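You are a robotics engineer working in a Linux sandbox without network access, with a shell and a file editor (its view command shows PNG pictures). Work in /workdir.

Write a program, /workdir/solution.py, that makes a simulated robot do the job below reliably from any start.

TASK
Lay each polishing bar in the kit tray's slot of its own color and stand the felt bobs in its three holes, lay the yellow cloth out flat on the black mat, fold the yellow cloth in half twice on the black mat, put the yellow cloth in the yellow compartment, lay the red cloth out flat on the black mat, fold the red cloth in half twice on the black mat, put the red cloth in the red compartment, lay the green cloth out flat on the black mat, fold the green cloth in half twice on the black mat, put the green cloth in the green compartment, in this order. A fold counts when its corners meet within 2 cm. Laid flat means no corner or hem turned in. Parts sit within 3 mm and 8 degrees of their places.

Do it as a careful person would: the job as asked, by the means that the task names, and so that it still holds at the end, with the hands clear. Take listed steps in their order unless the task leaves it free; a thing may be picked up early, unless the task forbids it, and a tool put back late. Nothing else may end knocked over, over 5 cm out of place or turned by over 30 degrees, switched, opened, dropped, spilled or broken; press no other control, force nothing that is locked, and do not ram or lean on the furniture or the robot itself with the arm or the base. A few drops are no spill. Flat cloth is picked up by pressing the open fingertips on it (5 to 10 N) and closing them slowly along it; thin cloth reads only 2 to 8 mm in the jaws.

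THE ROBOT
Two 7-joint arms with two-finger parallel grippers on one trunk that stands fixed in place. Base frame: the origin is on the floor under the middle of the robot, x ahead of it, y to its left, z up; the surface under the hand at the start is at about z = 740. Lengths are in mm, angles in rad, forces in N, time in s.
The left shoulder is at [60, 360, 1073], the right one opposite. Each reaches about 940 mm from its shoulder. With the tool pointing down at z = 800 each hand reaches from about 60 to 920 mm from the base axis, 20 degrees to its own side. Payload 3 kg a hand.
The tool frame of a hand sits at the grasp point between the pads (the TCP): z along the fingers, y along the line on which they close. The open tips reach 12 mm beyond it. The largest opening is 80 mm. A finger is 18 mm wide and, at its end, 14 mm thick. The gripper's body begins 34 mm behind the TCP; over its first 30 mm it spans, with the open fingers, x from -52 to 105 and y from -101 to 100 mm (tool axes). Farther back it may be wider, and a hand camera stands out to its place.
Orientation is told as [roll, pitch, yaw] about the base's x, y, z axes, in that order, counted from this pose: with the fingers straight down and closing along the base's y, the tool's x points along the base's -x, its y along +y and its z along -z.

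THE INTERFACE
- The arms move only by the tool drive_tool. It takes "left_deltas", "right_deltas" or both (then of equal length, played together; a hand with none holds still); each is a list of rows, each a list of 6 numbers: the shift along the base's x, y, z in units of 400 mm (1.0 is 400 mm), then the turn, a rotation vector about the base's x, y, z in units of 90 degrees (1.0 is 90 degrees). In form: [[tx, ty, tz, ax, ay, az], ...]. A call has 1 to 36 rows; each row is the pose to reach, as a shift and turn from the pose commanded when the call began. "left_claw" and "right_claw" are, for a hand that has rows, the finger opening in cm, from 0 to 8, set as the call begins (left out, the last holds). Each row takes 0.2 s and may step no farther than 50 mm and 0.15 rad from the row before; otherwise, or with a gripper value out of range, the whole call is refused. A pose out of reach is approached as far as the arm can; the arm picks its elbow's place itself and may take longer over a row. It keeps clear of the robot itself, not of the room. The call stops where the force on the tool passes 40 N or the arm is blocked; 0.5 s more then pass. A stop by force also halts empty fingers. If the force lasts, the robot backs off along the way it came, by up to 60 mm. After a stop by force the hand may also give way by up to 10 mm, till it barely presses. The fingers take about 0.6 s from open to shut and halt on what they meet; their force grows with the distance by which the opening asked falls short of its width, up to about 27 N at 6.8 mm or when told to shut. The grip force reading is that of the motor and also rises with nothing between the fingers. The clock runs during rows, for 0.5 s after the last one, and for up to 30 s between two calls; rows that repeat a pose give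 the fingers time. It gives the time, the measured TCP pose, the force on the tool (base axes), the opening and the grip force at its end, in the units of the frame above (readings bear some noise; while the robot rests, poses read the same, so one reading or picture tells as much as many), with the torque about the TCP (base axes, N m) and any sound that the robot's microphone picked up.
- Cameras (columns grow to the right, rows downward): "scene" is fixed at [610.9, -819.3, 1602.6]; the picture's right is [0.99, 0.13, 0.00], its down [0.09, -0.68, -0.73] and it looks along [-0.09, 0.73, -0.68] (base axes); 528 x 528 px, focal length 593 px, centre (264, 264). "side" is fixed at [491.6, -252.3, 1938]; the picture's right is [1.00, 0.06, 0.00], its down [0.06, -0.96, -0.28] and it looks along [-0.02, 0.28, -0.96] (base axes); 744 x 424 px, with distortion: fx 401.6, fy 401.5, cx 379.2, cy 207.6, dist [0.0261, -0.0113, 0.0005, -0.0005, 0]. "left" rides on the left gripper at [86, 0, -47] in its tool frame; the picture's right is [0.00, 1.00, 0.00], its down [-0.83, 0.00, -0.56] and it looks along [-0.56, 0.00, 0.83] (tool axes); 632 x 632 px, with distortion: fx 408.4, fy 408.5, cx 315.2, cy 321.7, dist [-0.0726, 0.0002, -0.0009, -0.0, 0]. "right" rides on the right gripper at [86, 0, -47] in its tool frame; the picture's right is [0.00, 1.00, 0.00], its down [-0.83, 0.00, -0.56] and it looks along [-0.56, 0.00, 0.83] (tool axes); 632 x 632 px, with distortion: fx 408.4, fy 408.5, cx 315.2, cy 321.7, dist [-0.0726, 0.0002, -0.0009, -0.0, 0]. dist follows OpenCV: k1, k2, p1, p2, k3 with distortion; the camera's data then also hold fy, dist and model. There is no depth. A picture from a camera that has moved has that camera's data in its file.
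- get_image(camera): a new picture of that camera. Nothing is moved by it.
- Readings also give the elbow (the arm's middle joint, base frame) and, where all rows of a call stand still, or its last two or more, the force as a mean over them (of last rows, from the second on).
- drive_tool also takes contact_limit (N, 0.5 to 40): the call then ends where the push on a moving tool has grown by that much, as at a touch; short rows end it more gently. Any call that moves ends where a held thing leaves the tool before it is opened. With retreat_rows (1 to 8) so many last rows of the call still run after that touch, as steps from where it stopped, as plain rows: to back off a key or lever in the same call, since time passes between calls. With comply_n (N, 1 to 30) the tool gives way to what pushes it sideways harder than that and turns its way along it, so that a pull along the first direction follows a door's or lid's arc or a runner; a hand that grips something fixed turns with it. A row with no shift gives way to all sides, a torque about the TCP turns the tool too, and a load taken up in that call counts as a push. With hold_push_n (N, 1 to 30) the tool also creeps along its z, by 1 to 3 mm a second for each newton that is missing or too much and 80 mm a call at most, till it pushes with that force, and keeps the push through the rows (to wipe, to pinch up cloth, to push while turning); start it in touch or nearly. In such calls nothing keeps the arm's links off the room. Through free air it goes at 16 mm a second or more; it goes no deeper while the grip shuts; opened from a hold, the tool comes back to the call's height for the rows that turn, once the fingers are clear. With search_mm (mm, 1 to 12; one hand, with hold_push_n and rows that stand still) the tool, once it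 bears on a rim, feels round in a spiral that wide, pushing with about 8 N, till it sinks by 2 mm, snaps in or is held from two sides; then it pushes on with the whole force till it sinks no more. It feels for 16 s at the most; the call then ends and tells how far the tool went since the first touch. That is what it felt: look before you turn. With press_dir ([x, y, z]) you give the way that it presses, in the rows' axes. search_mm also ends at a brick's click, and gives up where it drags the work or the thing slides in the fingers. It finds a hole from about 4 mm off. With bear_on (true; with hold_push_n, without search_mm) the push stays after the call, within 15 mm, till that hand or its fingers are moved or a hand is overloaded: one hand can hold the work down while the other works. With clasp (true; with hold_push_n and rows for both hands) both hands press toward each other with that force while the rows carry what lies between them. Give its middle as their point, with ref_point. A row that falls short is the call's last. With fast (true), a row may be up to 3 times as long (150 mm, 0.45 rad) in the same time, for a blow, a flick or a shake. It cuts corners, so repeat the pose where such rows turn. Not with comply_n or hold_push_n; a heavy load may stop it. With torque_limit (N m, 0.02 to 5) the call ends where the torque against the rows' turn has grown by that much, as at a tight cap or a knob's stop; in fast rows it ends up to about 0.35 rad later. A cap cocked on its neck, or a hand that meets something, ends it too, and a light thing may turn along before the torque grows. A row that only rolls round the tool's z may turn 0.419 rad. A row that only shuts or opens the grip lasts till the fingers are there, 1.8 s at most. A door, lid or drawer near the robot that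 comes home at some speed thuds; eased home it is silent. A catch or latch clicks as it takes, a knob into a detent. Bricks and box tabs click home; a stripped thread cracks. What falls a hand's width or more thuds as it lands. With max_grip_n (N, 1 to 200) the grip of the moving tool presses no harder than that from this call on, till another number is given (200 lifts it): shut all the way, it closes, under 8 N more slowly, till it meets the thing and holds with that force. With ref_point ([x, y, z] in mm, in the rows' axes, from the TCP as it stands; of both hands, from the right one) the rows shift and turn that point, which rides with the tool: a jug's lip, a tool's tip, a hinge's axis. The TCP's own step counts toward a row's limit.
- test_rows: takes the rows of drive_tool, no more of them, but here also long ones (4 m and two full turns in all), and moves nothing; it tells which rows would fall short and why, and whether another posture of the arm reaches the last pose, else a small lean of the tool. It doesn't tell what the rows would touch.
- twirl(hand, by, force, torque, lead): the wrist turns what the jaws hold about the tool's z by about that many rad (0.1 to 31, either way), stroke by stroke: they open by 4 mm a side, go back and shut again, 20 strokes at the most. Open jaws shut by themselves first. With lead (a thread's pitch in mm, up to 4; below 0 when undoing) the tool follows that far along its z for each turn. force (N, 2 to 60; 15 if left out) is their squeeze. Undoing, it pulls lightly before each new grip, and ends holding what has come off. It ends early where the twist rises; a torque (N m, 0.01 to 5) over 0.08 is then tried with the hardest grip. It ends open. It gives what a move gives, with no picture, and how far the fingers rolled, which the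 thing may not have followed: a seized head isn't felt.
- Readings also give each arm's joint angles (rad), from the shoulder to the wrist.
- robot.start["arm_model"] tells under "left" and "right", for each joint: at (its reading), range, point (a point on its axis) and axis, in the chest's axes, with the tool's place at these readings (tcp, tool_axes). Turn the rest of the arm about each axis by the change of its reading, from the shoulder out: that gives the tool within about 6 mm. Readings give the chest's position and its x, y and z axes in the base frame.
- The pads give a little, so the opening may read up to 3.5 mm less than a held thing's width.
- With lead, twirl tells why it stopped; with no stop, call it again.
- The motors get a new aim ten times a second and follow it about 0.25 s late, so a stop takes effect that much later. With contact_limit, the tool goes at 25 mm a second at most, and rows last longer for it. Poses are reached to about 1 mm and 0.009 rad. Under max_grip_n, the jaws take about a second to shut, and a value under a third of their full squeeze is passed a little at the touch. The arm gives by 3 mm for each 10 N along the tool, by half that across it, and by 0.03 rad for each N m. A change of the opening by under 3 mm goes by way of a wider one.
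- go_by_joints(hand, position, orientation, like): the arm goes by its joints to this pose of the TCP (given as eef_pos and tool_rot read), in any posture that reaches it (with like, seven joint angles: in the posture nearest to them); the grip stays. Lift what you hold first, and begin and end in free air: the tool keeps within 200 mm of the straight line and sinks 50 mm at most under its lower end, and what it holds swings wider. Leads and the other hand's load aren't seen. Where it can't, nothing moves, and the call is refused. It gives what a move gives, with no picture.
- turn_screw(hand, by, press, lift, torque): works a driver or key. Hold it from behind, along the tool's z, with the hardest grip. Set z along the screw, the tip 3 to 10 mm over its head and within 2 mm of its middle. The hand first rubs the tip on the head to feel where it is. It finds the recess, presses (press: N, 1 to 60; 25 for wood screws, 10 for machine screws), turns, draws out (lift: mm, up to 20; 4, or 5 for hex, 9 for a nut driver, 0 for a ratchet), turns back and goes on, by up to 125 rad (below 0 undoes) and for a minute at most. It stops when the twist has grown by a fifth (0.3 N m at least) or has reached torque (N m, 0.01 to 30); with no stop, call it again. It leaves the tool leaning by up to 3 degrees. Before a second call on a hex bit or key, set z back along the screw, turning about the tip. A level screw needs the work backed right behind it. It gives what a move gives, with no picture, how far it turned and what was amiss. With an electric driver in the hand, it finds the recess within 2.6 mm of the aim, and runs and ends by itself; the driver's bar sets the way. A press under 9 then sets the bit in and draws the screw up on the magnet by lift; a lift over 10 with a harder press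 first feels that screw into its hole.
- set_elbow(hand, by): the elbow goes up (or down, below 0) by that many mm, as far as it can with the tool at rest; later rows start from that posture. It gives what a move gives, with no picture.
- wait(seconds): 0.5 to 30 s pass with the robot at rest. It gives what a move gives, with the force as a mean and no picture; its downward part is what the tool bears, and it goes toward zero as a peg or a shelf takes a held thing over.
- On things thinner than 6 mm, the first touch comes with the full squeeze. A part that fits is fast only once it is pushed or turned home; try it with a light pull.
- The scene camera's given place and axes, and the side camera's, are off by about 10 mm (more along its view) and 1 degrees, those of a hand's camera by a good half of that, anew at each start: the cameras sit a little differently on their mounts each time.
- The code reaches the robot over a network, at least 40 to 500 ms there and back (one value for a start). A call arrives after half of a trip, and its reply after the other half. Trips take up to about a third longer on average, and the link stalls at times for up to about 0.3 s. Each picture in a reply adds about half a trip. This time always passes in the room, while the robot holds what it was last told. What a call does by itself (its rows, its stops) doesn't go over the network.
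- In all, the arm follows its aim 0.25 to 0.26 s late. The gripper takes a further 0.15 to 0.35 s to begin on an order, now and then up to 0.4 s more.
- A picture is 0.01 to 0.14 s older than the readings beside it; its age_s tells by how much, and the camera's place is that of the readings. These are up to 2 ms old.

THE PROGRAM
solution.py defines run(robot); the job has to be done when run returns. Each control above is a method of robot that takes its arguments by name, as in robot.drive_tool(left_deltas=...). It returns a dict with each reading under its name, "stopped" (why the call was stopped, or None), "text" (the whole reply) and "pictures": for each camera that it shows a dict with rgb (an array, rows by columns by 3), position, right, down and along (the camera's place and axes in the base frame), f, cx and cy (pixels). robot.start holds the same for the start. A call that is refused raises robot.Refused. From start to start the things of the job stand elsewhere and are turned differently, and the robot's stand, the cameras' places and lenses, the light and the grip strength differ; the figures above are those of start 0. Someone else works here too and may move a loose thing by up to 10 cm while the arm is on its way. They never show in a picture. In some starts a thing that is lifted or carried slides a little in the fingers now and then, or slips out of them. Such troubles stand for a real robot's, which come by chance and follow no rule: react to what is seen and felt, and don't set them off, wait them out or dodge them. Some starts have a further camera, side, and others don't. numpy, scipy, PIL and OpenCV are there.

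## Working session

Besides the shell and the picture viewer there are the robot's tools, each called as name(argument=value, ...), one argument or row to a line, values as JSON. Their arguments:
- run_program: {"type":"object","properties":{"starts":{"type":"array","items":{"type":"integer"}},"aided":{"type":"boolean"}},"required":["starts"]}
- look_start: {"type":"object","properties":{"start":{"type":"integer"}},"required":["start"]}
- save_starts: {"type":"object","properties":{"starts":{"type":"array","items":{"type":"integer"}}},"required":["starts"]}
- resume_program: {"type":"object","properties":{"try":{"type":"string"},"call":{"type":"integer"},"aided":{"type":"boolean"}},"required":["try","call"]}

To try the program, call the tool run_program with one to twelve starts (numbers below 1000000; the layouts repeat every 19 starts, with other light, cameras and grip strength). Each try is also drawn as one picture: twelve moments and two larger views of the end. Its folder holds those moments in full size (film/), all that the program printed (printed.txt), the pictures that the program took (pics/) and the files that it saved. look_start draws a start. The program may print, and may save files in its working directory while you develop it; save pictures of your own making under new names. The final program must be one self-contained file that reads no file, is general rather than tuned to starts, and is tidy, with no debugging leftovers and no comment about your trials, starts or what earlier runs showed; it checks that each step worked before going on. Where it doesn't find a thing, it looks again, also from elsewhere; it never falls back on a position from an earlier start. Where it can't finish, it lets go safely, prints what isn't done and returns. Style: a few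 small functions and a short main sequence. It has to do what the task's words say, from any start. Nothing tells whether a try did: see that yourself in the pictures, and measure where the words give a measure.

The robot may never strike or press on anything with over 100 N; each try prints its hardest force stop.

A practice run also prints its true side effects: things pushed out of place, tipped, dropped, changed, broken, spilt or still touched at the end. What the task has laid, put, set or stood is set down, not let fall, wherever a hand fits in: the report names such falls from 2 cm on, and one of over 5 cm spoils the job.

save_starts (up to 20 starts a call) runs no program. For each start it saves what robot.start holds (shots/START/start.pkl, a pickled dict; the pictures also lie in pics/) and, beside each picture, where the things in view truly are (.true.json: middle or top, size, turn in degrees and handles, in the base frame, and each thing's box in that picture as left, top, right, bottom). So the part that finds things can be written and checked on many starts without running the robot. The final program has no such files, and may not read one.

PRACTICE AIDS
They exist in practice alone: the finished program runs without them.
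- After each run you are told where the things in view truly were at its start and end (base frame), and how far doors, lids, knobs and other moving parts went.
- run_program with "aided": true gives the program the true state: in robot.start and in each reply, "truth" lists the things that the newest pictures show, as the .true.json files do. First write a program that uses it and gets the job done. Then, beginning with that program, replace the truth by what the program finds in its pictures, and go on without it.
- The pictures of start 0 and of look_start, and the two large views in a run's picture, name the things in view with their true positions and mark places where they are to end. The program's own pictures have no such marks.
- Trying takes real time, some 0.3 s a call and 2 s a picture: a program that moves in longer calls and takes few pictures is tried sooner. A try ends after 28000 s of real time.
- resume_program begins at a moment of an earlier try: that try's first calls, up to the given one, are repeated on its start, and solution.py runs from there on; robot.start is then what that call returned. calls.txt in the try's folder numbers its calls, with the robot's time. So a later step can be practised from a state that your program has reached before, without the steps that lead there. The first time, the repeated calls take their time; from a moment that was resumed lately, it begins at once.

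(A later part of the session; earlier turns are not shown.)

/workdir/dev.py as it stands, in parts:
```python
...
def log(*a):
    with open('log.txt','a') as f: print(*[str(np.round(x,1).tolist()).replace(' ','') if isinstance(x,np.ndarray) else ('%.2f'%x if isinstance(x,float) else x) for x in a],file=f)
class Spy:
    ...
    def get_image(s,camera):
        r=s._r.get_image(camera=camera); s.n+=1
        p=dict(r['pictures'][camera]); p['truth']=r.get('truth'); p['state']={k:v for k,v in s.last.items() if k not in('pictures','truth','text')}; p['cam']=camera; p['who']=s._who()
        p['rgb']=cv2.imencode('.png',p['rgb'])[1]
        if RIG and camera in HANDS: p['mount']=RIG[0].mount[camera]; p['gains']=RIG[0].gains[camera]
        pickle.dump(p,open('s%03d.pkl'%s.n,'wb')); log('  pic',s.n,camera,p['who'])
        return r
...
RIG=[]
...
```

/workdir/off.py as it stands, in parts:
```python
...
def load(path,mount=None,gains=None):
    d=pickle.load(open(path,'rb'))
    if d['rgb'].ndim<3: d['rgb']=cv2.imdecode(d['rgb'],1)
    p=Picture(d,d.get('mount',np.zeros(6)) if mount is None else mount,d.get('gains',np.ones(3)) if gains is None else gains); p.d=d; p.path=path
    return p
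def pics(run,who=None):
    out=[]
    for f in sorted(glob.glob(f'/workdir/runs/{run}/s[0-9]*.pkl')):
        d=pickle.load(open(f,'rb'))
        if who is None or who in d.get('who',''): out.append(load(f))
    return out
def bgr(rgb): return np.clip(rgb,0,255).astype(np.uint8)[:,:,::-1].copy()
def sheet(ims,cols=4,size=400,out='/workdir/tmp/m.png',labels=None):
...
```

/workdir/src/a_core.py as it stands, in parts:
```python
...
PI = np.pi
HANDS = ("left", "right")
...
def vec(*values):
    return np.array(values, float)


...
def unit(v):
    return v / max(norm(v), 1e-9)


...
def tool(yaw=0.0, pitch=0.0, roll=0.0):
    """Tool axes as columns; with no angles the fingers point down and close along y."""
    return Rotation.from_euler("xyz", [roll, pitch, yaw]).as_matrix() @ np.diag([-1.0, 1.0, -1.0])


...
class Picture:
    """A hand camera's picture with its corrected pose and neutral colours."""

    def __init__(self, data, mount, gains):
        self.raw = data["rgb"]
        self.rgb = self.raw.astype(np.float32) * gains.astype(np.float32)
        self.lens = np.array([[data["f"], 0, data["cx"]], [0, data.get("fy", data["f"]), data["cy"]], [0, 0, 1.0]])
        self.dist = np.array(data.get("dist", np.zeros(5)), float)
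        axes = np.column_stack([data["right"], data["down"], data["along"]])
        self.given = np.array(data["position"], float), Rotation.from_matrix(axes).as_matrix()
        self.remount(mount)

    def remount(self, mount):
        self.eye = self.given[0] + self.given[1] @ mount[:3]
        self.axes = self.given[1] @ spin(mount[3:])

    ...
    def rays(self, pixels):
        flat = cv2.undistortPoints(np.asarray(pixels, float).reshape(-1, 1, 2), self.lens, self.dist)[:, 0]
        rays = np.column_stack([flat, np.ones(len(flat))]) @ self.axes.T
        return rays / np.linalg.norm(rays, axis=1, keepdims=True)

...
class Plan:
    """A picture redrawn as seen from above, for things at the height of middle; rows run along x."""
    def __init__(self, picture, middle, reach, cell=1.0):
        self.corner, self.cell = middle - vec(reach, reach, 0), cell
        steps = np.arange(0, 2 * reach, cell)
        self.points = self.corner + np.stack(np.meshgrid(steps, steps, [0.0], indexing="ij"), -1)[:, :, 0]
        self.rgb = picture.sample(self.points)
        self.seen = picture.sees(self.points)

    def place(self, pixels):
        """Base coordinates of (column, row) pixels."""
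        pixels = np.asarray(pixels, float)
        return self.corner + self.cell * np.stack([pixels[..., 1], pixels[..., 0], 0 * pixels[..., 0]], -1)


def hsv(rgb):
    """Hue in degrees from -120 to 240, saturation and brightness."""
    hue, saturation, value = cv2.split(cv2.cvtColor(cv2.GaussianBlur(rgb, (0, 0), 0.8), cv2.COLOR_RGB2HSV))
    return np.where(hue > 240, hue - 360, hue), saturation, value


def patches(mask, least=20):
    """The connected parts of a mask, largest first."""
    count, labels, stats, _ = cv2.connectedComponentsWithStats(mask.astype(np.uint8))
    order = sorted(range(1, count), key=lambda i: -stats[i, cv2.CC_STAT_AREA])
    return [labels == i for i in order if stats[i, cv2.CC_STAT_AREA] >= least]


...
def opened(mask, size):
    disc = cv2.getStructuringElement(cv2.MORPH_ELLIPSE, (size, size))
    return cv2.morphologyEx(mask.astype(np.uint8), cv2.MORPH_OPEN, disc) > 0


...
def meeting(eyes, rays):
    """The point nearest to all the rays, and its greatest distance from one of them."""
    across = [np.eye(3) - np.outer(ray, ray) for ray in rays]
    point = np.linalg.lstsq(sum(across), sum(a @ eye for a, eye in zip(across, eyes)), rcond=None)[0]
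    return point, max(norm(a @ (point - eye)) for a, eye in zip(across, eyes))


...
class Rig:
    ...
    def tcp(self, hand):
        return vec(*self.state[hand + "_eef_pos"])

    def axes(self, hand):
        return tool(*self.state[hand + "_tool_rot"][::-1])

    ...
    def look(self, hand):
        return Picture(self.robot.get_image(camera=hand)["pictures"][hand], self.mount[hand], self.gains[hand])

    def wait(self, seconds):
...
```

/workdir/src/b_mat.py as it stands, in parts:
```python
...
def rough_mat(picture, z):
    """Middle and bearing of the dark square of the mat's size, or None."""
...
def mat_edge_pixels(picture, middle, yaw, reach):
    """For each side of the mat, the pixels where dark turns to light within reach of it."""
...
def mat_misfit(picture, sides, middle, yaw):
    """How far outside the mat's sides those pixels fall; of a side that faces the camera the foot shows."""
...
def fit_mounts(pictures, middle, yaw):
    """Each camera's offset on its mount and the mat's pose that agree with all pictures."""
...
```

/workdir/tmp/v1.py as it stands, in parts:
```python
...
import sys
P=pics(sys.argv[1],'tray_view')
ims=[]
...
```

View /workdir/tmp/m.png

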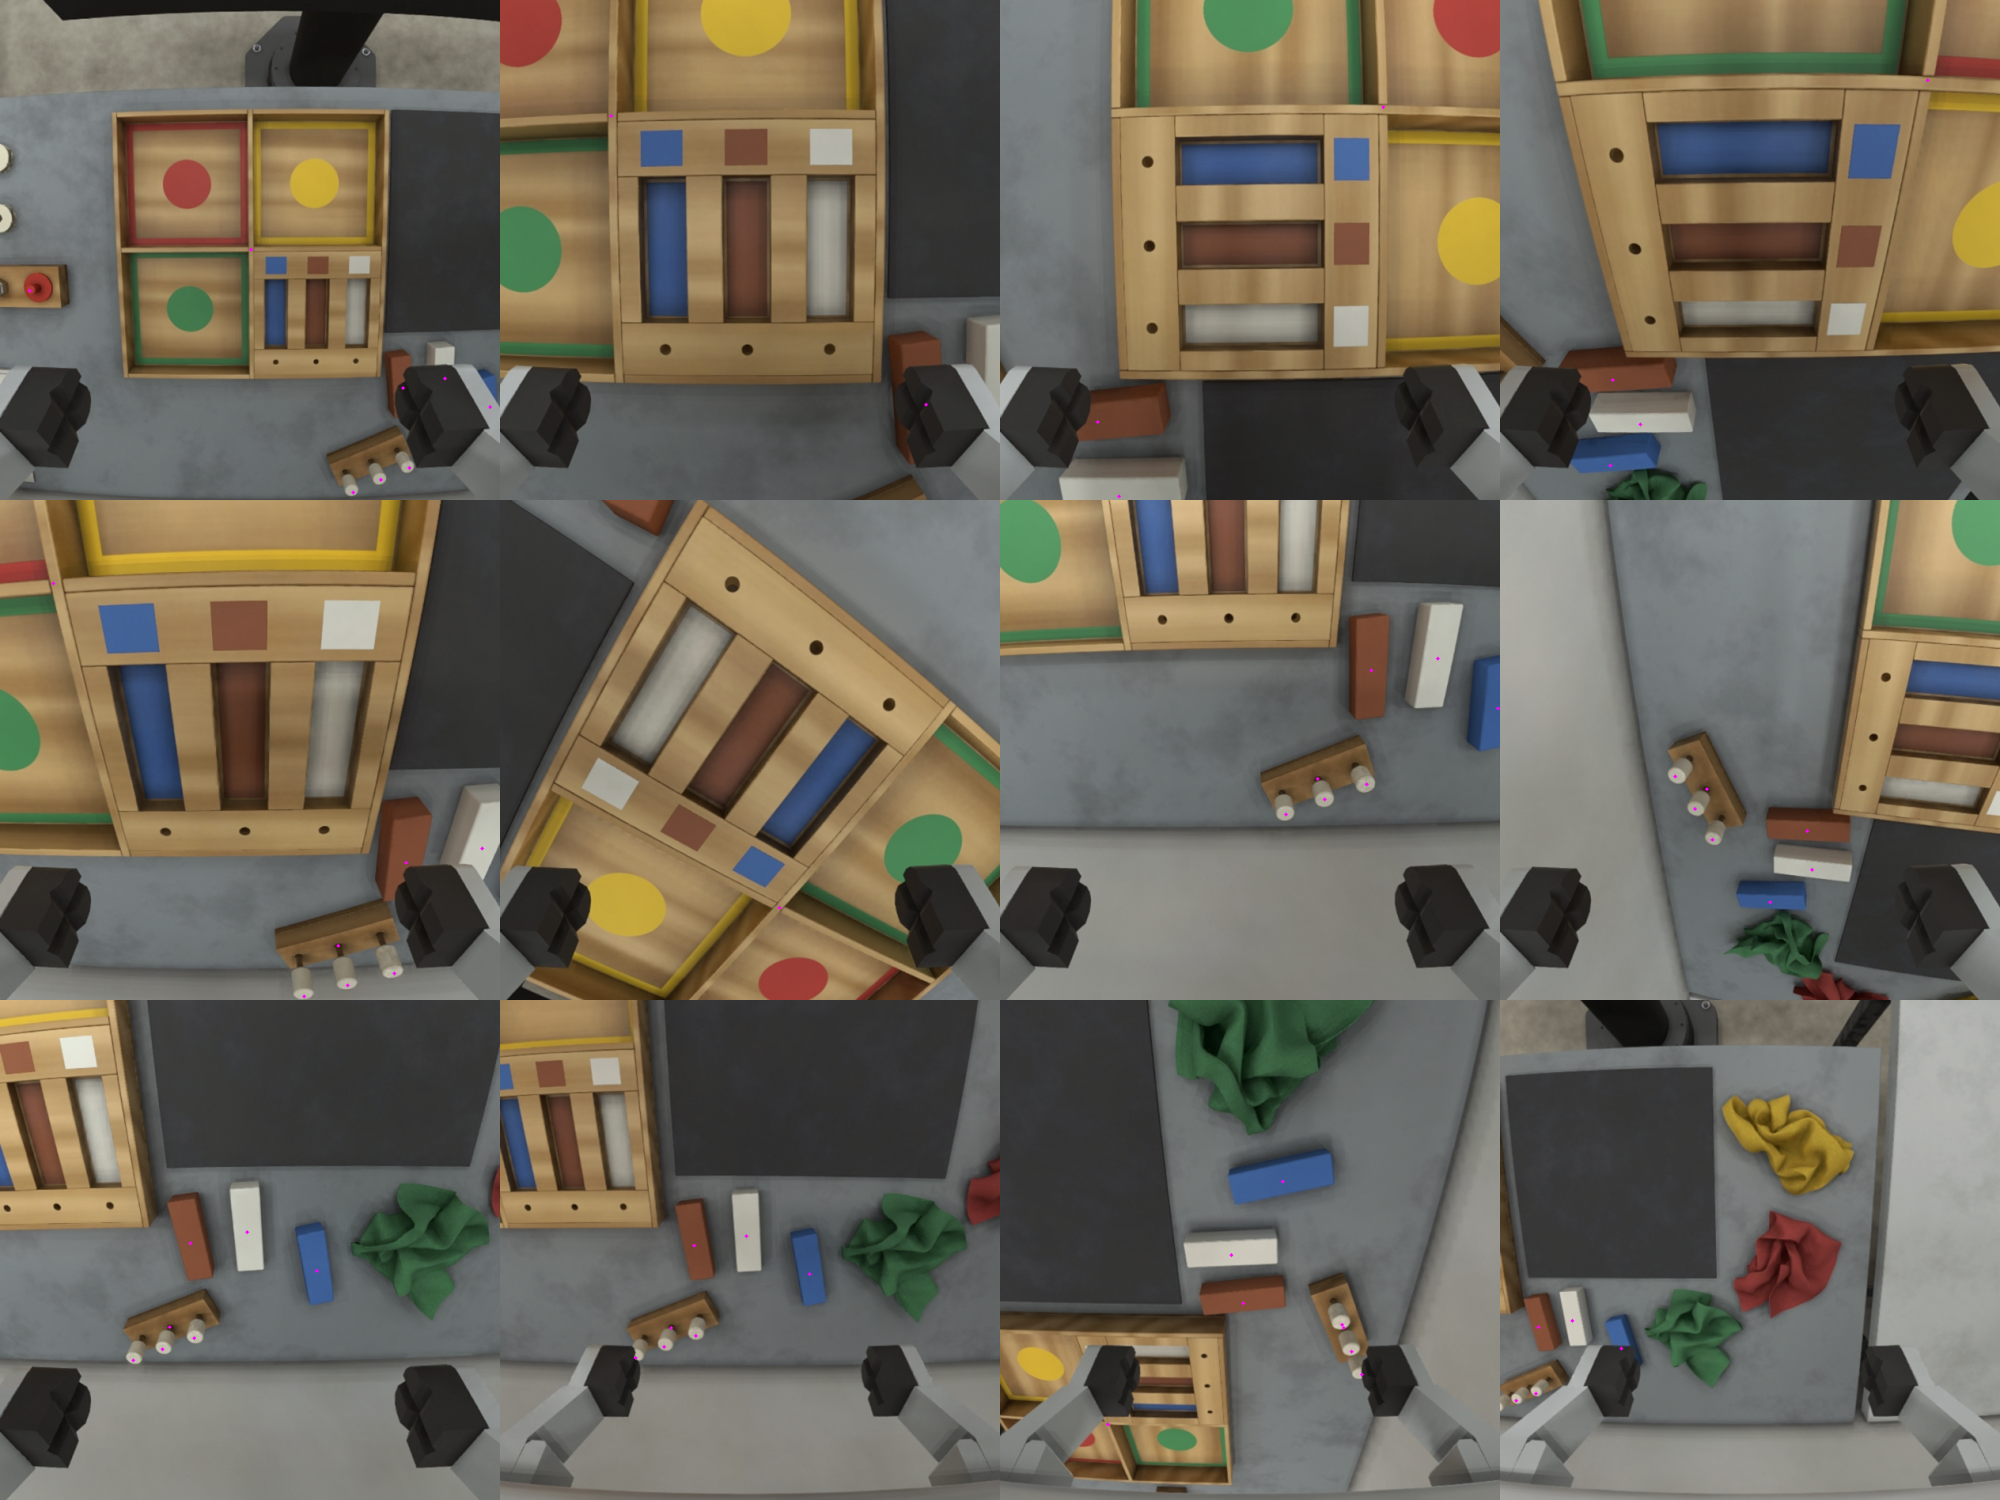

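```bash
cd /workdir; cat > tmp/v2.py <<'EOF'
from off import *
import sys
for run in ['009_start0','009_start1','009_start2','009_start9','009_start10','009_start11','009_start13','009_start14','009_start16','009_start18']:
    P=pics(run,'tray_view')[1:6]
    out=[]
    for name,xs in (('hole',659),('sq',531)):
      for y in (-172,-122,-72):
        eyes=[];rays=[];sz=[]
        for p in P:
            pl=Plan(p,vec(xs,y,770),20,0.25)
            h,s,v=hsv(pl.rgb)
            if name=='hole': m=v<0.55*np.median(v)
            else:
                bg=np.median(np.r_[pl.rgb[:8].reshape(-1,3),pl.rgb[:,:8].reshape(-1,3),pl.rgb[:,-8:].reshape(-1,3)],0); c=np.median(pl.rgb[70:90,70:90].reshape(-1,3),0)
                m=opened((pl.rgb-bg)@(c-bg)/((c-bg)@(c-bg))>0.5,9)
            pp=[q for q in patches(m,100) if q[60:100,60:100].sum()>100]
            if not pp: continue
            r,c=np.nonzero(pp[0]); pt=pl.place([c.mean(),r.mean()]); eyes.append(p.eye); rays.append(unit(pt-p.eye)); sz.append(np.sqrt(len(r)*(4/PI if name=='hole' else 1))/4)
        pt,e=meeting(eyes,rays); out.append('%s e%.1f d%.1f'%(str(np.round(pt,1)),e,np.median(sz)))
    print(run[4:],*out)
EOF
./py tmp/v2.py
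```

```text
start0 [ 656.3 -174.8  772.3] e0.7 d6.2 [ 655.8 -122.5  772.2] e0.6 d6.1 [655.4 -70.  772. ] e0.6 d6.1 [ 529.7 -176.   772.8] e0.7 d24.3 [ 529.3 -123.6  772.4] e0.7 d24.4 [528.4 -71.3 772.7] e0.7 d24.6
start1 [ 657.  -174.3  771.4] e0.8 d6.4 [ 656.4 -121.9  771.3] e0.8 d6.4 [655.8 -69.5 771.2] e0.7 d6.4 [ 530.3 -175.9  771.6] e0.9 d24.2 [ 529.6 -123.4  771.2] e0.9 d24.2 [528.8 -71.1 771.5] e0.7 d24.4
start2 [ 655.2 -173.1  775.2] e0.5 d6.6 [ 655.4 -121.7  775.2] e0.5 d6.7 [655.5 -70.4 775.2] e0.6 d6.5 [ 531.2 -172.7  775.7] e0.5 d24.3 [ 531.4 -121.3  775.6] e0.6 d24.5 [531.3 -70.1 775.9] e0.5 d24.4
start9 [ 656.3 -174.   772.8] e0.3 d6.6 [ 655.8 -121.7  772.7] e0.4 d6.5 [655.4 -69.4 772.7] e0.3 d6.5 [ 529.9 -175.   773.1] e0.3 d24.3 [ 529.4 -122.7  772.9] e0.3 d24.5 [528.8 -70.5 773.2] e0.2 d24.4
start10 [ 656.3 -173.8  773.5] e0.3 d6.7 [ 656.2 -121.8  773.3] e0.3 d6.7 [656.1 -69.8 773.3] e0.2 d6.6 [ 530.6 -174.1  773.9] e0.3 d24.4 [ 530.5 -122.   773.7] e0.2 d24.5 [530.2 -70.2 774.1] e0.3 d24.4
start11 [ 655.7 -173.7  774.5] e0.9 d6.3 [ 655.9 -122.3  774.6] e0.9 d6.3 [656.  -71.  774.7] e1.0 d6.2 [ 531.5 -173.2  775.1] e0.9 d24.2 [ 531.8 -121.8  774.8] e0.9 d24.2 [531.7 -70.5 775.1] e0.9 d24.5
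start13 [ 655.3 -174.1  774.2] e0.9 d6.2 [ 655.7 -122.   774. ] e1.0 d6.4 [656.  -69.9 773.8] e1.0 d6.1 [ 529.5 -173.2  774.4] e0.9 d24.4 [ 530.  -121.2  774.1] e1.0 d24.5 [530.  -69.3 774.6] e1.1 d24.7
start14 [ 657.5 -175.2  770.7] e2.5 d6.6 [ 657.4 -122.8  771. ] e2.6 d6.6 [657.2 -70.5 771.3] e2.4 d6.7 [ 530.7 -175.5  771. ] e2.4 d24.2 [ 530.6 -123.   770.9] e2.5 d24.3 [530.2 -70.5 771. ] e2.4 d24.5
start16 [ 655.4 -172.6  776. ] e1.8 d6.5 [ 655.2 -120.8  776. ] e2.0 d6.4 [655.  -69.3 776.7] e2.0 d6.3 [ 530.4 -172.9  776.3] e1.9 d24.5 [ 530.4 -121.2  776.2] e1.9 d24.7 [529.9 -69.6 776.4] e1.8 d24.5
start18 [ 656.3 -173.7  773.3] e1.0 d6.8 [ 656.1 -121.6  773.3] e1.0 d6.8 [655.8 -69.6 773.5] e1.0 d6.8 [ 530.4 -174.4  773.6] e1.0 d24.5 [ 530.2 -122.2  773.5] e0.9 d24.6 [529.8 -70.2 773.8] e0.8 d24.5
```

```bash
cd /workdir; cat > tmp/v3.py <<'EOF'
from off import *
import sys
for run in ['009_start14','009_start16','009_start2','009_start9','009_start1']:
  for hand in HANDS:
    P=[p for p in pics(run,'calibrate') if p.d['cam']==hand and 'find' not in p.d['who']]
    mount=pics(run,'tray_view')[0 if hand=='right' else -1].d['mount']
    for p in P: p.remount(mount)
    mid=vec(480,130,743)
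    E=[mat_edge_pixels(p,mid,0,6) for p in P]
    L0=P[0].lens.copy()
    def res(x,k):
        out=[]
        for p,e in zip(P,E):
            p.remount(x[:6]*[1,1,1,.002,.002,.002]); p.lens=L0.copy()
            if k>=1: p.lens[:2,:2]*=1+x[6]/1000
            if k>=2: p.lens[:2,2]+=x[7:9]
            out.append(np.array(mat_misfit(p,e,mid,0))+x[9]*(k>=3))
        return out
    for k in (0,1,2,3):
        r=least_squares(lambda x:np.r_[np.concatenate(res(x,k)),1e-3*x],np.zeros(10),loss='cauchy',f_scale=.3)
        R=res(r.x,k)
        print(run[4:],hand,k,np.round(r.x,1),'med',np.round([np.median(np.abs(a)) for a in R],2),[len(a) for a in R])
EOF
./py tmp/v3.py
```

```text
start14 left 0 [ 4.2 -2.1 -5.1  1.7  2.3  1.6  0.   0.   0.   0. ] med [0.22 0.3  1.36 0.39] [120, 118, 120, 110]
start14 left 1 [ 4.2 -2.  -4.7  1.8  2.3  1.6 -0.8  0.   0.   0. ] med [0.21 0.31 1.35 0.41] [120, 118, 120, 110]
start14 left 2 [ 9.4 -0.5 -1.3  2.1  7.8  0.8 -8.9  9.9  1.2  0. ] med [0.58 0.29 0.16 0.94] [120, 118, 120, 110]
start14 left 3 [ 8.7  0.1  0.8  1.   7.1  1.1 -2.4  8.7  2.5  1.8] med [0.41 0.29 0.11 0.99] [120, 118, 120, 110]
start14 right 0 [-1.1  0.6 14.1 -0.4  2.9 -2.6  0.   0.   0.   0. ] med [0.21 0.26 0.12 0.11] [120, 121, 121, 118]
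start14 right 1 [-1.   0.7 14.4 -0.4  2.9 -2.6 -0.6  0.   0.   0. ] med [0.21 0.27 0.13 0.12] [120, 121, 121, 118]
start14 right 2 [-1.5  0.6 14.   0.5  1.6 -2.6  0.3 -1.7 -0.8  0. ] med [0.21 0.2  0.11 0.08] [120, 121, 121, 118]
start14 right 3 [-0.8  0.6 12.2  1.5  2.  -2.7 -5.8 -0.6 -1.8 -1.7] med [0.22 0.16 0.1  0.08] [120, 121, 121, 118]
start16 left 0 [ -2.1  -6.7 -10.2  -2.7  -1.3  -0.5   0.    0.    0.    0. ] med [1.25 0.43 0.25 0.51] [124, 123, 124, 116]
start16 left 1 [-1.9 -6.3 -8.1 -2.2 -1.5 -0.5 -5.7  0.   0.   0. ] med [1.21 0.48 0.27 0.54] [124, 123, 124, 116]
start16 left 2 [-3.5 -5.4 -7.9  5.1 -7.5  1.4 -7.2 -7.1 -5.6  0. ] med [0.83 0.38 0.17 0.35] [124, 123, 124, 116]
start16 left 3 [-2.6 -6.4 -3.1 -0.2 -9.6  1.6 21.5 -8.3 -2.6  6. ] med [0.44 0.37 0.13 0.26] [124, 123, 124, 116]
start16 right 0 [-4.5 -8.1  1.5 -2.3 -5.9  5.5  0.   0.   0.   0. ] med [0.39 0.22 0.08 0.26] [122, 124, 124, 122]
start16 right 1 [-4.7 -7.6  2.9 -1.7 -5.7  5.5 -4.1  0.   0.   0. ] med [0.35 0.23 0.09 0.23] [122, 124, 124, 122]
start16 right 2 [-4.  -7.7  2.4 -0.1 -4.3  5.5 -2.2  1.9 -1.6  0. ] med [0.33 0.14 0.1  0.17] [122, 124, 124, 122]
start16 right 3 [ -4.7  -8.6  -3.5   1.7  -4.    5.5 -13.3   1.8  -3.7  -4.2] med [0.17 0.11 0.09 0.2 ] [122, 124, 124, 122]
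start2 left 0 [  2.   -0.6 -15.   -7.6  -0.7   0.5   0.    0.    0.    0. ] med [0.81 0.17 0.24 1.27] [124, 122, 124, 116]
start2 left 1 [  1.8  -0.8 -16.3  -7.9  -0.5   0.6   3.4   0.    0.    0. ] med [0.77 0.15 0.25 1.35] [124, 122, 124, 116]
start2 left 2 [  2.2  -0.9 -11.5  -3.8   3.2   0.3  -8.5   3.7  -3.4   0. ] med [0.93 0.18 0.08 0.97] [124, 122, 124, 116]
start2 left 3 [  2.5  -1.8 -22.4  -1.4   3.3   1.2 -36.9   4.3  -6.   -9.2] med [0.29 0.34 0.17 0.11] [124, 122, 124, 116]
start2 right 0 [ 4.2  5.4 17.5 -3.  -5.   5.   0.   0.   0.   0. ] med [0.25 0.15 0.14 0.31] [119, 124, 124, 124]
start2 right 1 [ 3.9  6.  19.9 -2.2 -4.7  5.  -6.8  0.   0.   0. ] med [0.21 0.15 0.11 0.27] [119, 124, 124, 124]
start2 right 2 [ 4.7  5.8 18.9 -0.9 -3.3  4.9 -3.7  2.2 -1.5  0. ] med [0.23 0.11 0.13 0.18] [119, 124, 124, 124]
start2 right 3 [ 4.7  5.7 17.9 -1.  -3.3  4.9 -4.4  2.1 -1.4 -0.5] med [0.25 0.12 0.12 0.17] [119, 124, 124, 124]
start9 left 0 [-2.3  0.6 -9.9  3.   1.5 -4.7  0.   0.   0.   0. ] med [1.1  0.27 0.14 0.13] [124, 122, 124, 116]
start9 left 1 [ -2.1   0.2 -11.6   2.4   1.3  -4.7   4.7   0.    0.    0. ] med [1.08 0.26 0.17 0.11] [124, 122, 124, 116]
start9 left 2 [ -2.9   0.1 -11.4   1.9  -1.1  -4.6   4.2  -3.1   0.4   0. ] med [0.96 0.2  0.14 0.09] [124, 122, 124, 116]
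start9 left 3 [-2.9  0.5 -8.5  1.3 -0.8 -4.7  9.6 -2.8  1.2  2. ] med [0.99 0.13 0.17 0.06] [124, 122, 124, 116]
start9 right 0 [-2.1  3.5 -5.9 -6.1  1.5 -0.2  0.   0.   0.   0. ] med [0.42 0.31 0.15 0.6 ] [123, 124, 124, 112]
start9 right 1 [-2.1  3.2 -7.2 -6.4  1.4 -0.2  3.3  0.   0.   0. ] med [0.42 0.28 0.15 0.65] [123, 124, 124, 112]
start9 right 2 [-2.2  3.3 -3.5  0.1  2.  -0.3 -5.2  0.4 -5.4  0. ] med [0.62 0.17 0.08 0.3 ] [123, 124, 124, 112]
start9 right 3 [ -1.6   3.8 -10.5   3.3   1.4  -0.2 -23.8   0.4  -7.6  -5.8] med [0.53 0.15 0.1  0.21] [123, 124, 124, 112]
start1 left 0 [-6.6  1.9 -4.8 -2.5  0.1 -1.8  0.   0.   0.   0. ] med [1.38 0.23 0.3  0.32] [124, 123, 124, 119]
start1 left 1 [ -7.6  -0.8 -16.1  -5.8   1.3  -1.4  31.4   0.    0.    0. ] med [1.24 0.41 0.39 0.1 ] [124, 123, 124, 119]
start1 left 2 [-7.   1.7 -6.9 -8.2 -0.6 -1.4  5.  -1.   4.8  0. ] med [1.4  0.11 0.18 0.13] [124, 123, 124, 119]
start1 left 3 [-6.   1.  -2.  -8.7 -1.4 -1.5 15.1 -1.   4.6  3.6] med [1.09 0.14 0.28 0.09] [124, 123, 124, 119]
start1 right 0 [ 5.7 -2.5 -4.1 -0.4  0.8 -2.4  0.   0.   0.   0. ] med [0.39 0.66 0.14 0.34] [121, 123, 124, 117]
start1 right 1 [  6.    0.7   3.2   3.8   0.6  -2.3 -19.9   0.    0.    0. ] med [0.23 0.62 0.14 0.4 ] [121, 123, 124, 117]
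start1 right 2 [  5.2  -1.3   2.3   5.5  -3.9  -2.5 -16.5  -4.9  -3.7   0. ] med [0.32 0.31 0.13 0.27] [121, 123, 124, 117]
start1 right 3 [  5.   -0.5   1.8   7.   -3.8  -2.5 -25.   -5.1  -4.1  -1.5] med [0.3  0.42 0.14 0.18] [121, 123, 124, 117]
```

```bash
cd /workdir; cat > tmp/v4.py <<'EOF'
from off import *
import sys
for run in ['009_start14','009_start16','009_start9']:
  for hand in HANDS:
    P=[p for p in pics(run,'calibrate') if p.d['cam']==hand and 'find' not in p.d['who']]
    mount=pics(run,'tray_view')[0 if hand=='right' else -1].d['mount']
    mid=vec(480,130,743)
    for p in P:
        p.remount(mount); e=mat_edge_pixels(p,mid,0,6)
        def res(x):
            p.remount(x[:6]*[1,1,1,.001,.001,.001]); return np.array(mat_misfit(p,e,mid,0))
        r=least_squares(res,np.zeros(6),loss='cauchy',f_scale=.3)
        st=p.d['state']; ax=tool(*st[hand+'_tool_rot'][::-1]); 
        print(run[4:],hand,np.round(r.x,1),'med',np.round(np.median(np.abs(res(r.x))),2),'age',p.d['age_s'],np.round((p.given[0]-st[hand+'_eef_pos'])@ax,1),np.round(1000*Rotation.from_matrix(ax.T@p.given[1]).as_rotvec()),st[hand+'_tool_rot'])
EOF
./py tmp/v4.py
```

```text
start14 left [ 3.8 -3.6 -5.7  4.2  5.4  3.9] med 0.07 age 0.033 [ 85.    0.7 -47.6] [-469. -467. 1520.] [-0.005, 0.302, 0.002]
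start14 left [ 2.9 -1.6 -4.5  3.9  6.7  3.7] med 0.06 age 0.036 [ 86.4   1.4 -47.3] [-468. -466. 1520.] [0.002, -0.052, -1.3]
start14 left [ 3.8 -1.4 -4.9  2.8  8.3  4.9] med 0.03 age 0.038 [ 87.2  -0.1 -46.6] [-468. -467. 1519.] [-0.002, 0.248, -2.3]
start14 left [ 5.3 -1.7 -5.3  4.9  8.1  4. ] med 0.04 age 0.02 [ 86.3  -1.  -46.7] [-465. -470. 1518.] [0.004, 0.604, 3.084]
start14 right [ 0.3  0.4 14.  -1.2  2.3 -6.5] med 0.06 age 0.054 [ 85.4  -0.8 -46.9] [-468. -467. 1518.] [-0.005, 0.3, -0.002]
start14 right [-0.2  1.3 14.6 -0.1  4.5 -5.6] med 0.06 age 0.043 [ 86.4  -0.3 -47.1] [-468. -469. 1518.] [0.002, -0.05, 1.298]
start14 right [-0.6  0.8 14.3 -0.7  5.2 -5.3] med 0.03 age 0.052 [ 85.7   0.2 -46.7] [-468. -470. 1520.] [0.001, 0.253, 2.304]
start14 right [-0.8  0.6 14.1 -0.8  4.6 -5.5] med 0.05 age 0.03 [ 85.8   0.7 -46.9] [-466. -468. 1520.] [0.0, 0.6, -3.082]
start16 left [ -0.1  -1.6 -10.4   1.8  -6.4   1.4] med 0.07 age 0.03 [ 87.   -0.5 -46.8] [-468. -469. 1519.] [-0.005, 0.297, -0.005]
start16 left [  1.3  -2.9 -10.9   1.7  -8.4   0.6] med 0.07 age 0.043 [ 85.2  -1.4 -47.1] [-468. -467. 1519.] [0.002, -0.054, -1.299]
start16 left [  0.4  -4.1 -11.    1.3  -8.4   0.9] med 0.03 age 0.024 [ 84.7  -0.6 -47.6] [-467. -467. 1518.] [0.0, 0.248, -2.297]
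start16 left [ -0.6  -4.  -10.7   1.7  -8.4   1.2] med 0.04 age 0.051 [ 84.6   0.9 -47.8] [-466. -468. 1519.] [0.002, 0.602, 3.08]
start16 right [-6.1 -7.5  1.6 -2.8 -9.5 12. ] med 0.05 age 0.037 [ 85.8   0.1 -47. ] [-469. -470. 1518.] [0.002, 0.301, 0.0]
start16 right [-6.  -7.6  1.7 -4.  -9.  11.2] med 0.05 age 0.047 [ 85.1   0.  -46.9] [-469. -468. 1520.] [0.002, -0.05, 1.3]
start16 right [-5.5 -7.8  1.5 -3.9 -9.3 11.5] med 0.03 age 0.024 [ 85.4  -0.2 -47.1] [-467. -468. 1519.] [0.004, 0.244, 2.3]
start16 right [-4.8 -7.6  1.4 -3.2 -9.9 11.8] med 0.05 age 0.032 [ 85.6  -0.7 -47. ] [-468. -469. 1519.] [-0.003, 0.606, -3.079]
start9 left [  0.6  -0.2 -10.    4.1   1.1  -9.6] med 0.05 age 0.028 [ 85.3  -0.9 -47.2] [-467. -469. 1519.] [0.0, 0.3, 0.002]
start9 left [ -0.8   0.3 -10.    5.6   0.6 -10.2] med 0.08 age 0.049 [ 85.2   0.4 -47. ] [-468. -469. 1518.] [0.0, -0.052, -1.302]
start9 left [ -1.2   0.   -9.5   4.9  -0.1 -10.1] med 0.03 age 0.043 [ 85.6   0.4 -47.3] [-468. -468. 1518.] [-0.002, 0.249, -2.304]
start9 left [-1.   0.5 -9.8  5.4 -0.3 -9.5] med 0.05 age 0.023 [ 86.    0.7 -46.9] [-468. -468. 1518.] [0.002, 0.599, 3.084]
start9 right [-1.   5.5 -5.9 -8.   2.3 -0.5] med 0.07 age 0.028 [ 86.1  -0.2 -47. ] [-466. -468. 1520.] [0.0, 0.302, 0.004]
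start9 right [-2.3  5.7 -5.6 -8.4  3.1  0.1] med 0.04 age 0.039 [ 86.2   0.5 -47.1] [-467. -467. 1521.] [0.0, -0.046, 1.301]
start9 right [-2.1  5.  -6.1 -8.2  2.8 -0.2] med 0.03 age 0.026 [ 85.3   0.4 -46.8] [-467. -467. 1519.] [-0.002, 0.242, 2.297]
start9 right [-1.9  5.  -6.1 -6.6  2.5  0.2] med 0.04 age 0.032 [ 85.6   0.2 -47.1] [-469. -468. 1519.] [0.001, 0.607, -3.08]
```

```bash
cd /workdir; cat > tmp/v5.py <<'EOF'
from off import *
import sys
A=[]
for s in [0,1,2,9,10,11,13,14,16,18]:
  run='009_start%d'%s
  for hand in HANDS:
    P=[p for p in pics(run,'calibrate') if p.d['cam']==hand and 'find' not in p.d['who']]
    mount=pics(run,'tray_view')[0 if hand=='right' else -1].d['mount']
    mid=vec(480,130,743); rows=[]
    for p in P:
        p.remount(mount); e=mat_edge_pixels(p,mid,0,6)
        def res(x):
            p.remount(x[:6]*[1,1,1,.001,.001,.001]); return np.array(mat_misfit(p,e,mid,0))
        r=least_squares(res,np.zeros(6),loss='cauchy',f_scale=.3); res(r.x)
        st=p.d['state']; ax=tool(*st[hand+'_tool_rot'][::-1]); tcp=vec(*st[hand+'_eef_pos'])
        rows.append(np.r_[r.x, (p.eye-tcp)@p.given[1], (p.eye-tcp)@ax, 1000*Rotation.from_matrix(ax.T@p.axes).as_rotvec()])
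    A.append(np.std(rows,0,ddof=1))
print(np.round(np.sqrt(np.mean(np.array(A)**2,0)),2).reshape(-1,3)); print(p.d['right'],p.d['position'])
EOF
./py tmp/v5.py
```

```text
[[0.7  0.63 0.29]
 [0.94 1.09 0.4 ]
 [0.26 0.22 0.2 ]
 [0.24 0.27 0.19]
 [0.96 0.79 0.68]]
[ 0.057  -0.9984 -0.001 ] [ 480.3  129.9 1083.8]
```

```bash
cd /workdir; python3 - <<'EOF'
s=open('src/a_core.py').read()
s=s.replace('''    def __init__(self, data, mount, gains):
        self.raw = data["rgb"]
        self.rgb = self.raw.astype(np.float32) * gains.astype(np.float32)
''','''    def __init__(self, data, place, mount, gains):
        self.rgb = data["rgb"].astype(np.float32) * gains.astype(np.float32)
''')
s=s.replace('''        self.given = np.array(data["position"], float), Rotation.from_matrix(axes).as_matrix()
''','''        self.given = place, Rotation.from_matrix(axes).as_matrix()
''')
s=s.replace('''        return Picture(self.robot.get_image(camera=hand)["pictures"][hand], self.mount[hand], self.gains[hand])
''','''        place = self.tcp(hand) + self.axes(hand) @ self.camera[hand][0]
        return Picture(self.robot.get_image(camera=hand)["pictures"][hand], place, self.mount[hand], self.gains[hand])
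''')
open('src/a_core.py','w').write(s)
s=open('off.py').read()
s=s.replace('''    p=Picture(d,d.get''','''    st=d['state']; h=d['cam']; place=vec(*st[h+'_eef_pos'])+tool(*st[h+'_tool_rot'][::-1])@d.get('place',vec(86,0,-47))
    p=Picture(d,place,d.get''')
open('off.py','w').write(s)
s=open('dev.py').read()
s=s.replace("p['gains']=RIG[0].gains[camera]","p['gains']=RIG[0].gains[camera]; p['place']=RIG[0].camera[camera][0]")
s=s.replace("str(np.round(x,1).tolist())","str(np.round(x.astype(float),1).tolist())")
open('dev.py','w').write(s)
EOF
cat > tmp/v6.py <<'EOF'
from off import *
import time
M={}
for s in [0,1,2,9,10,11,13,14,15,16,17,18]:
    run='009_start%d'%s
    A=pics(run,'calibrate')
    mid,yaw=rough_mat([p for p in A if 'find' in p.d['who']][-1],743)
    P={h:[p for p in A if p.d['cam']==h and 'find' not in p.d['who']] for h in HANDS}
    t=time.time(); m,mid2,yaw2=fit_mounts(P,mid,yaw); M[s]=m
    log(s,mid,round(np.degrees(yaw),1),mid2,round(np.degrees(yaw2),2),round(time.time()-t,1))
    for f in glob.glob(f'runs/{run}/s[0-9]*.pkl'):
        d=pickle.load(open(f,'rb'))
        if 'tray_view' in d['who']: d['mount']=m[d['cam']]; pickle.dump(d,open(f,'wb'))
EOF
./py tmp/v6.py; ./py tmp/v2.py
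```

```text
0 [477.6 130.4 743. ] 0.0 [479.3 129.2 741.9] 0.02 1.7
1 [474.8 135.3 743. ] 0.0 [480.2 129.7 742.1] -0.33 2.2
2 [472.8 131.2 743. ] 0.4 [479.7 130.1 742.4] 0.3 1.7
9 [481.  129.9 743. ] -0.7 [479.9 129.7 742. ] 0.11 2.1
10 [482.4 133.4 743. ] 0.0 [479.7 129.8 742.3] -0.06 1.6
11 [476.8 124.6 743. ] 0.0 [480.  130.3 742.1] -0.61 2.8
13 [478.8 139.  743. ] 0.0 [480.  129.6 742.1] -0.13 2.0
14 [490.1 121.8 743. ] 0.0 [480.1 130.5 742.3] -0.08 2.5
15 [430.4 167.7 743. ] 0.0 [429.5 180.4 741.9] -0.4 2.9
16 [484.7 134.5 743. ] 0.0 [480.3 129.9 741.9] 0.23 2.4
17 [525.2 174.  743. ] 0.0 [530.3 179.9 742. ] -0.2 2.0
18 [481.1 129.8 743. ] 0.0 [480.  130.9 741.9] -0.58 2.5
start0 [ 656.  -174.8  772.1] e0.6 d6.3 [ 655.9 -122.3  772. ] e0.7 d6.2 [655.9 -69.8 771.7] e0.7 d6.1 [ 529.1 -174.9  772.5] e0.8 d24.4 [ 529.1 -122.4  772.2] e0.8 d24.4 [528.8 -70.1 772.7] e0.7 d24.6
start1 [ 655.8 -174.7  773.3] e0.4 d6.4 [ 656.1 -122.6  773.3] e0.4 d6.4 [656.4 -70.5 773.3] e0.3 d6.4 [ 529.8 -173.9  773.7] e0.4 d24.3 [ 530.1 -121.8  773.4] e0.3 d24.5 [530.3 -69.8 773.8] e0.4 d24.5
start2 [ 656.2 -173.6  773.9] e0.4 d6.7 [ 655.9 -121.6  774. ] e0.4 d6.7 [655.6 -69.7 774.2] e0.4 d6.5 [ 530.5 -174.3  774.2] e0.4 d24.4 [ 530.3 -122.2  774.1] e0.4 d24.6 [529.8 -70.3 774.3] e0.4 d24.5
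start9 [ 656.3 -174.4  772.4] e0.5 d6.5 [ 656.1 -122.1  772.3] e0.6 d6.5 [656.  -69.8 772.3] e0.5 d6.5 [ 529.9 -174.7  772.7] e0.5 d24.3 [ 529.8 -122.4  772.4] e0.4 d24.4 [529.5 -70.2 772.8] e0.4 d24.5
start10 [ 655.7 -174.1  773.3] e0.5 d6.7 [ 655.8 -121.9  773.1] e0.5 d6.7 [655.8 -69.7 773. ] e0.6 d6.6 [ 529.6 -174.   773.4] e0.5 d24.4 [ 529.7 -121.7  773.4] e0.6 d24.5 [529.6 -69.8 773.8] e0.6 d24.4
start11 [ 655.2 -174.3  773.5] e0.9 d6.3 [ 655.7 -122.2  773.4] e1.0 d6.3 [656.2 -70.2 773.4] e1.0 d6.2 [ 529.4 -173.   773.9] e0.9 d24.3 [ 530.  -120.9  773.8] e1.0 d24.4 [530.3 -69.2 774.5] e0.9 d24.5
start13 [ 655.7 -174.3  773.7] e0.7 d6.2 [ 655.8 -122.2  773.5] e0.6 d6.4 [655.9 -70.  773.4] e0.7 d6.1 [ 529.8 -174.   773.9] e0.6 d24.4 [ 530.  -121.9  773.6] e0.7 d24.4 [529.8 -70.  774.1] e0.7 d24.6
start14 [ 655.7 -173.7  774. ] e0.4 d6.7 [ 655.8 -121.8  774. ] e0.4 d6.7 [655.9 -69.9 774.1] e0.4 d6.8 [ 530.3 -173.5  774.3] e0.4 d24.4 [ 530.4 -121.6  774.1] e0.5 d24.5 [530.2 -69.7 774.5] e0.4 d24.5
start16 [ 656.2 -173.9  773.2] e0.5 d6.4 [ 656.  -121.8  773.2] e0.5 d6.4 [655.8 -69.7 773.3] e0.4 d6.4 [ 530.4 -174.3  773.6] e0.4 d24.3 [ 530.2 -122.2  773.3] e0.4 d24.4 [529.7 -70.3 773.7] e0.5 d24.5
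start18 [ 655.3 -173.9  774.2] e0.5 d6.8 [ 655.8 -122.1  774.3] e0.5 d6.8 [656.3 -70.4 774.5] e0.5 d6.8 [ 530.2 -172.5  774.6] e0.5 d24.4 [ 530.8 -120.7  774.7] e0.4 d24.5 [531.1 -69.1 774.8] e0.3 d24.3
```

```bash
cd /workdir; cat > tmp/v7.py <<'EOF'
from off import *
for s in [1,11,15,18]:
    run='009_start%d'%s
    A=pics(run,'calibrate'); true=vec(430,180,743) if s==15 else vec(480,130,743)
    P={h:[p for p in A if p.d['cam']==h and 'find' not in p.d['who']] for h in HANDS}
    m,mid,yaw=fit_mounts(P,true,0)
    log(s,mid,round(np.degrees(yaw),2))
    for h in HANDS:
      for p in P[h]:
        e=mat_edge_pixels(p,mid,yaw,4); 
        o=[]
        for k in range(4):
            r=np.array(mat_misfit(p,[e[j] if j==k else [] for j in range(4)],mid,yaw)); n=len(r)//2
            o.append('%5.2f %5.2f |'%(np.median(r[:n]),np.median(r[n:])))
        print(h[0],*o)
EOF
./py tmp/v7.py
```

```text
1 [480.2 129.7 742.1] -0.34
l -0.02 -0.24 | -0.04 -0.16 | -0.02  0.05 |  0.06  0.18 |
l  0.12  0.16 |  0.06 -0.06 |  0.11  0.05 | -0.00  0.28 |
l  0.33  0.28 |  0.12  0.07 | -0.46 -0.44 | -0.20 -0.03 |
l -0.29 -0.37 | -0.06 -0.18 |  0.25  0.12 | -0.03 -0.08 |
r -0.15 -0.19 |  0.05  0.05 |  0.16  0.11 | -0.10 -0.06 |
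r  0.26  0.21 |  0.03  0.30 | -0.08 -0.14 |  0.02  0.04 |
r -0.15 -0.15 | -0.12 -0.01 | -0.41 -0.18 | -0.49 -0.54 |
r  0.14  0.09 | -0.01 -0.02 |  0.11  0.18 |  0.27  0.30 |
11 [480.  130.3 742.1] -0.61
l  0.18  0.35 |  0.02  0.00 | -0.10 -0.10 |  0.07  0.17 |
l -0.15 -0.09 |  0.01 -0.11 |  0.18  0.01 | -0.77 -0.12 |
l -0.00 -0.06 |  0.00 -0.03 | -0.06  0.03 | -0.06  0.07 |
l  0.03  0.12 | -0.22 -0.18 |  0.01 -0.07 |  0.22  0.14 |
r -0.23 -0.23 |  0.18  0.17 |  0.16  0.06 | -0.05 -0.03 |
r -0.04  0.01 |  0.01  0.48 | -0.10 -0.08 | -0.03  0.00 |
r  0.05  0.10 |  0.09  0.19 | -0.14 -0.06 | -0.05 -0.08 |
r -0.13 -0.01 | -0.04 -0.08 |  0.18 -0.07 |  0.09 -0.01 |
15 [429.5 180.4 741.9] -0.4
l -0.37 -0.09 |  0.01 -0.00 | -0.05 -0.13 | -0.31 -0.30 |
l -0.30 -0.37 | -0.07 -0.25 |  0.09  0.03 | -0.06  0.09 |
l  0.33  0.32 | -0.10 -0.05 | -0.01  0.11 |  0.29  0.23 |
l  0.05  0.11 |  0.10  0.28 |  0.10 -0.05 |  0.01 -0.15 |
r -0.49 -0.34 | -0.02  0.06 | -0.03 -0.17 | -0.25 -0.33 |
r  0.20  0.12 | -0.63  0.04 | -0.35 -0.45 |  0.22  0.22 |
r  0.02 -0.01 | -0.01  0.22 |  0.26  0.34 |  0.02 -0.09 |
r -0.02  0.02 | -0.03 -0.03 |  0.08 -0.05 |  0.16  0.03 |
18 [480.  130.9 741.9] -0.58
l -0.03  0.13 |  0.02 -0.12 |  0.26  0.12 | -0.03  0.10 |
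l -0.23 -0.18 | -0.09 -0.11 |  0.12 -0.03 | -0.78  0.03 |
l  0.12  0.05 | -0.55 -0.64 | -0.07 -0.02 |  0.66  0.71 |
l -0.09  0.02 | -0.02  0.05 |  0.18 -0.01 |  0.09 -0.08 |
r -0.67 -0.20 |  0.03  0.18 |  0.09  0.03 | -0.23 -0.32 |
r  0.19  0.14 |  0.22  1.33 |  0.13 -0.06 | -0.03  0.04 |
r  0.53  0.49 |  0.14  0.19 | -0.43 -0.18 | -0.12 -0.19 |
r -0.08  0.07 | -0.10 -0.18 | -0.02 -0.06 |  0.05  0.15 |
```

```bash
cd /workdir; cat > tmp/v8.py <<'EOF'
from off import *
P=pics('009_start14','tray_view')
ims=[]
for i,z in ((1,774),(2,774),(3,774),(4,774)):
    pl=Plan(P[i],vec(593,-122,z),90,0.2); im=bgr(pl.rgb)
    for k in range(0,900,50): cv2.line(im,(k,0),(k,8),(255,0,255),1); cv2.line(im,(0,k),(8,k),(255,0,255),1); cv2.putText(im,str(int(-212+k/5)),(k+2,20),0,.35,(255,0,255),1); cv2.putText(im,str(int(503+k/5)),(10,k+4),0,.35,(255,0,255),1)
    ims.append(im)
sheet(ims,2,900)
EOF
./py tmp/v8.py
```

```text
(no output)
```

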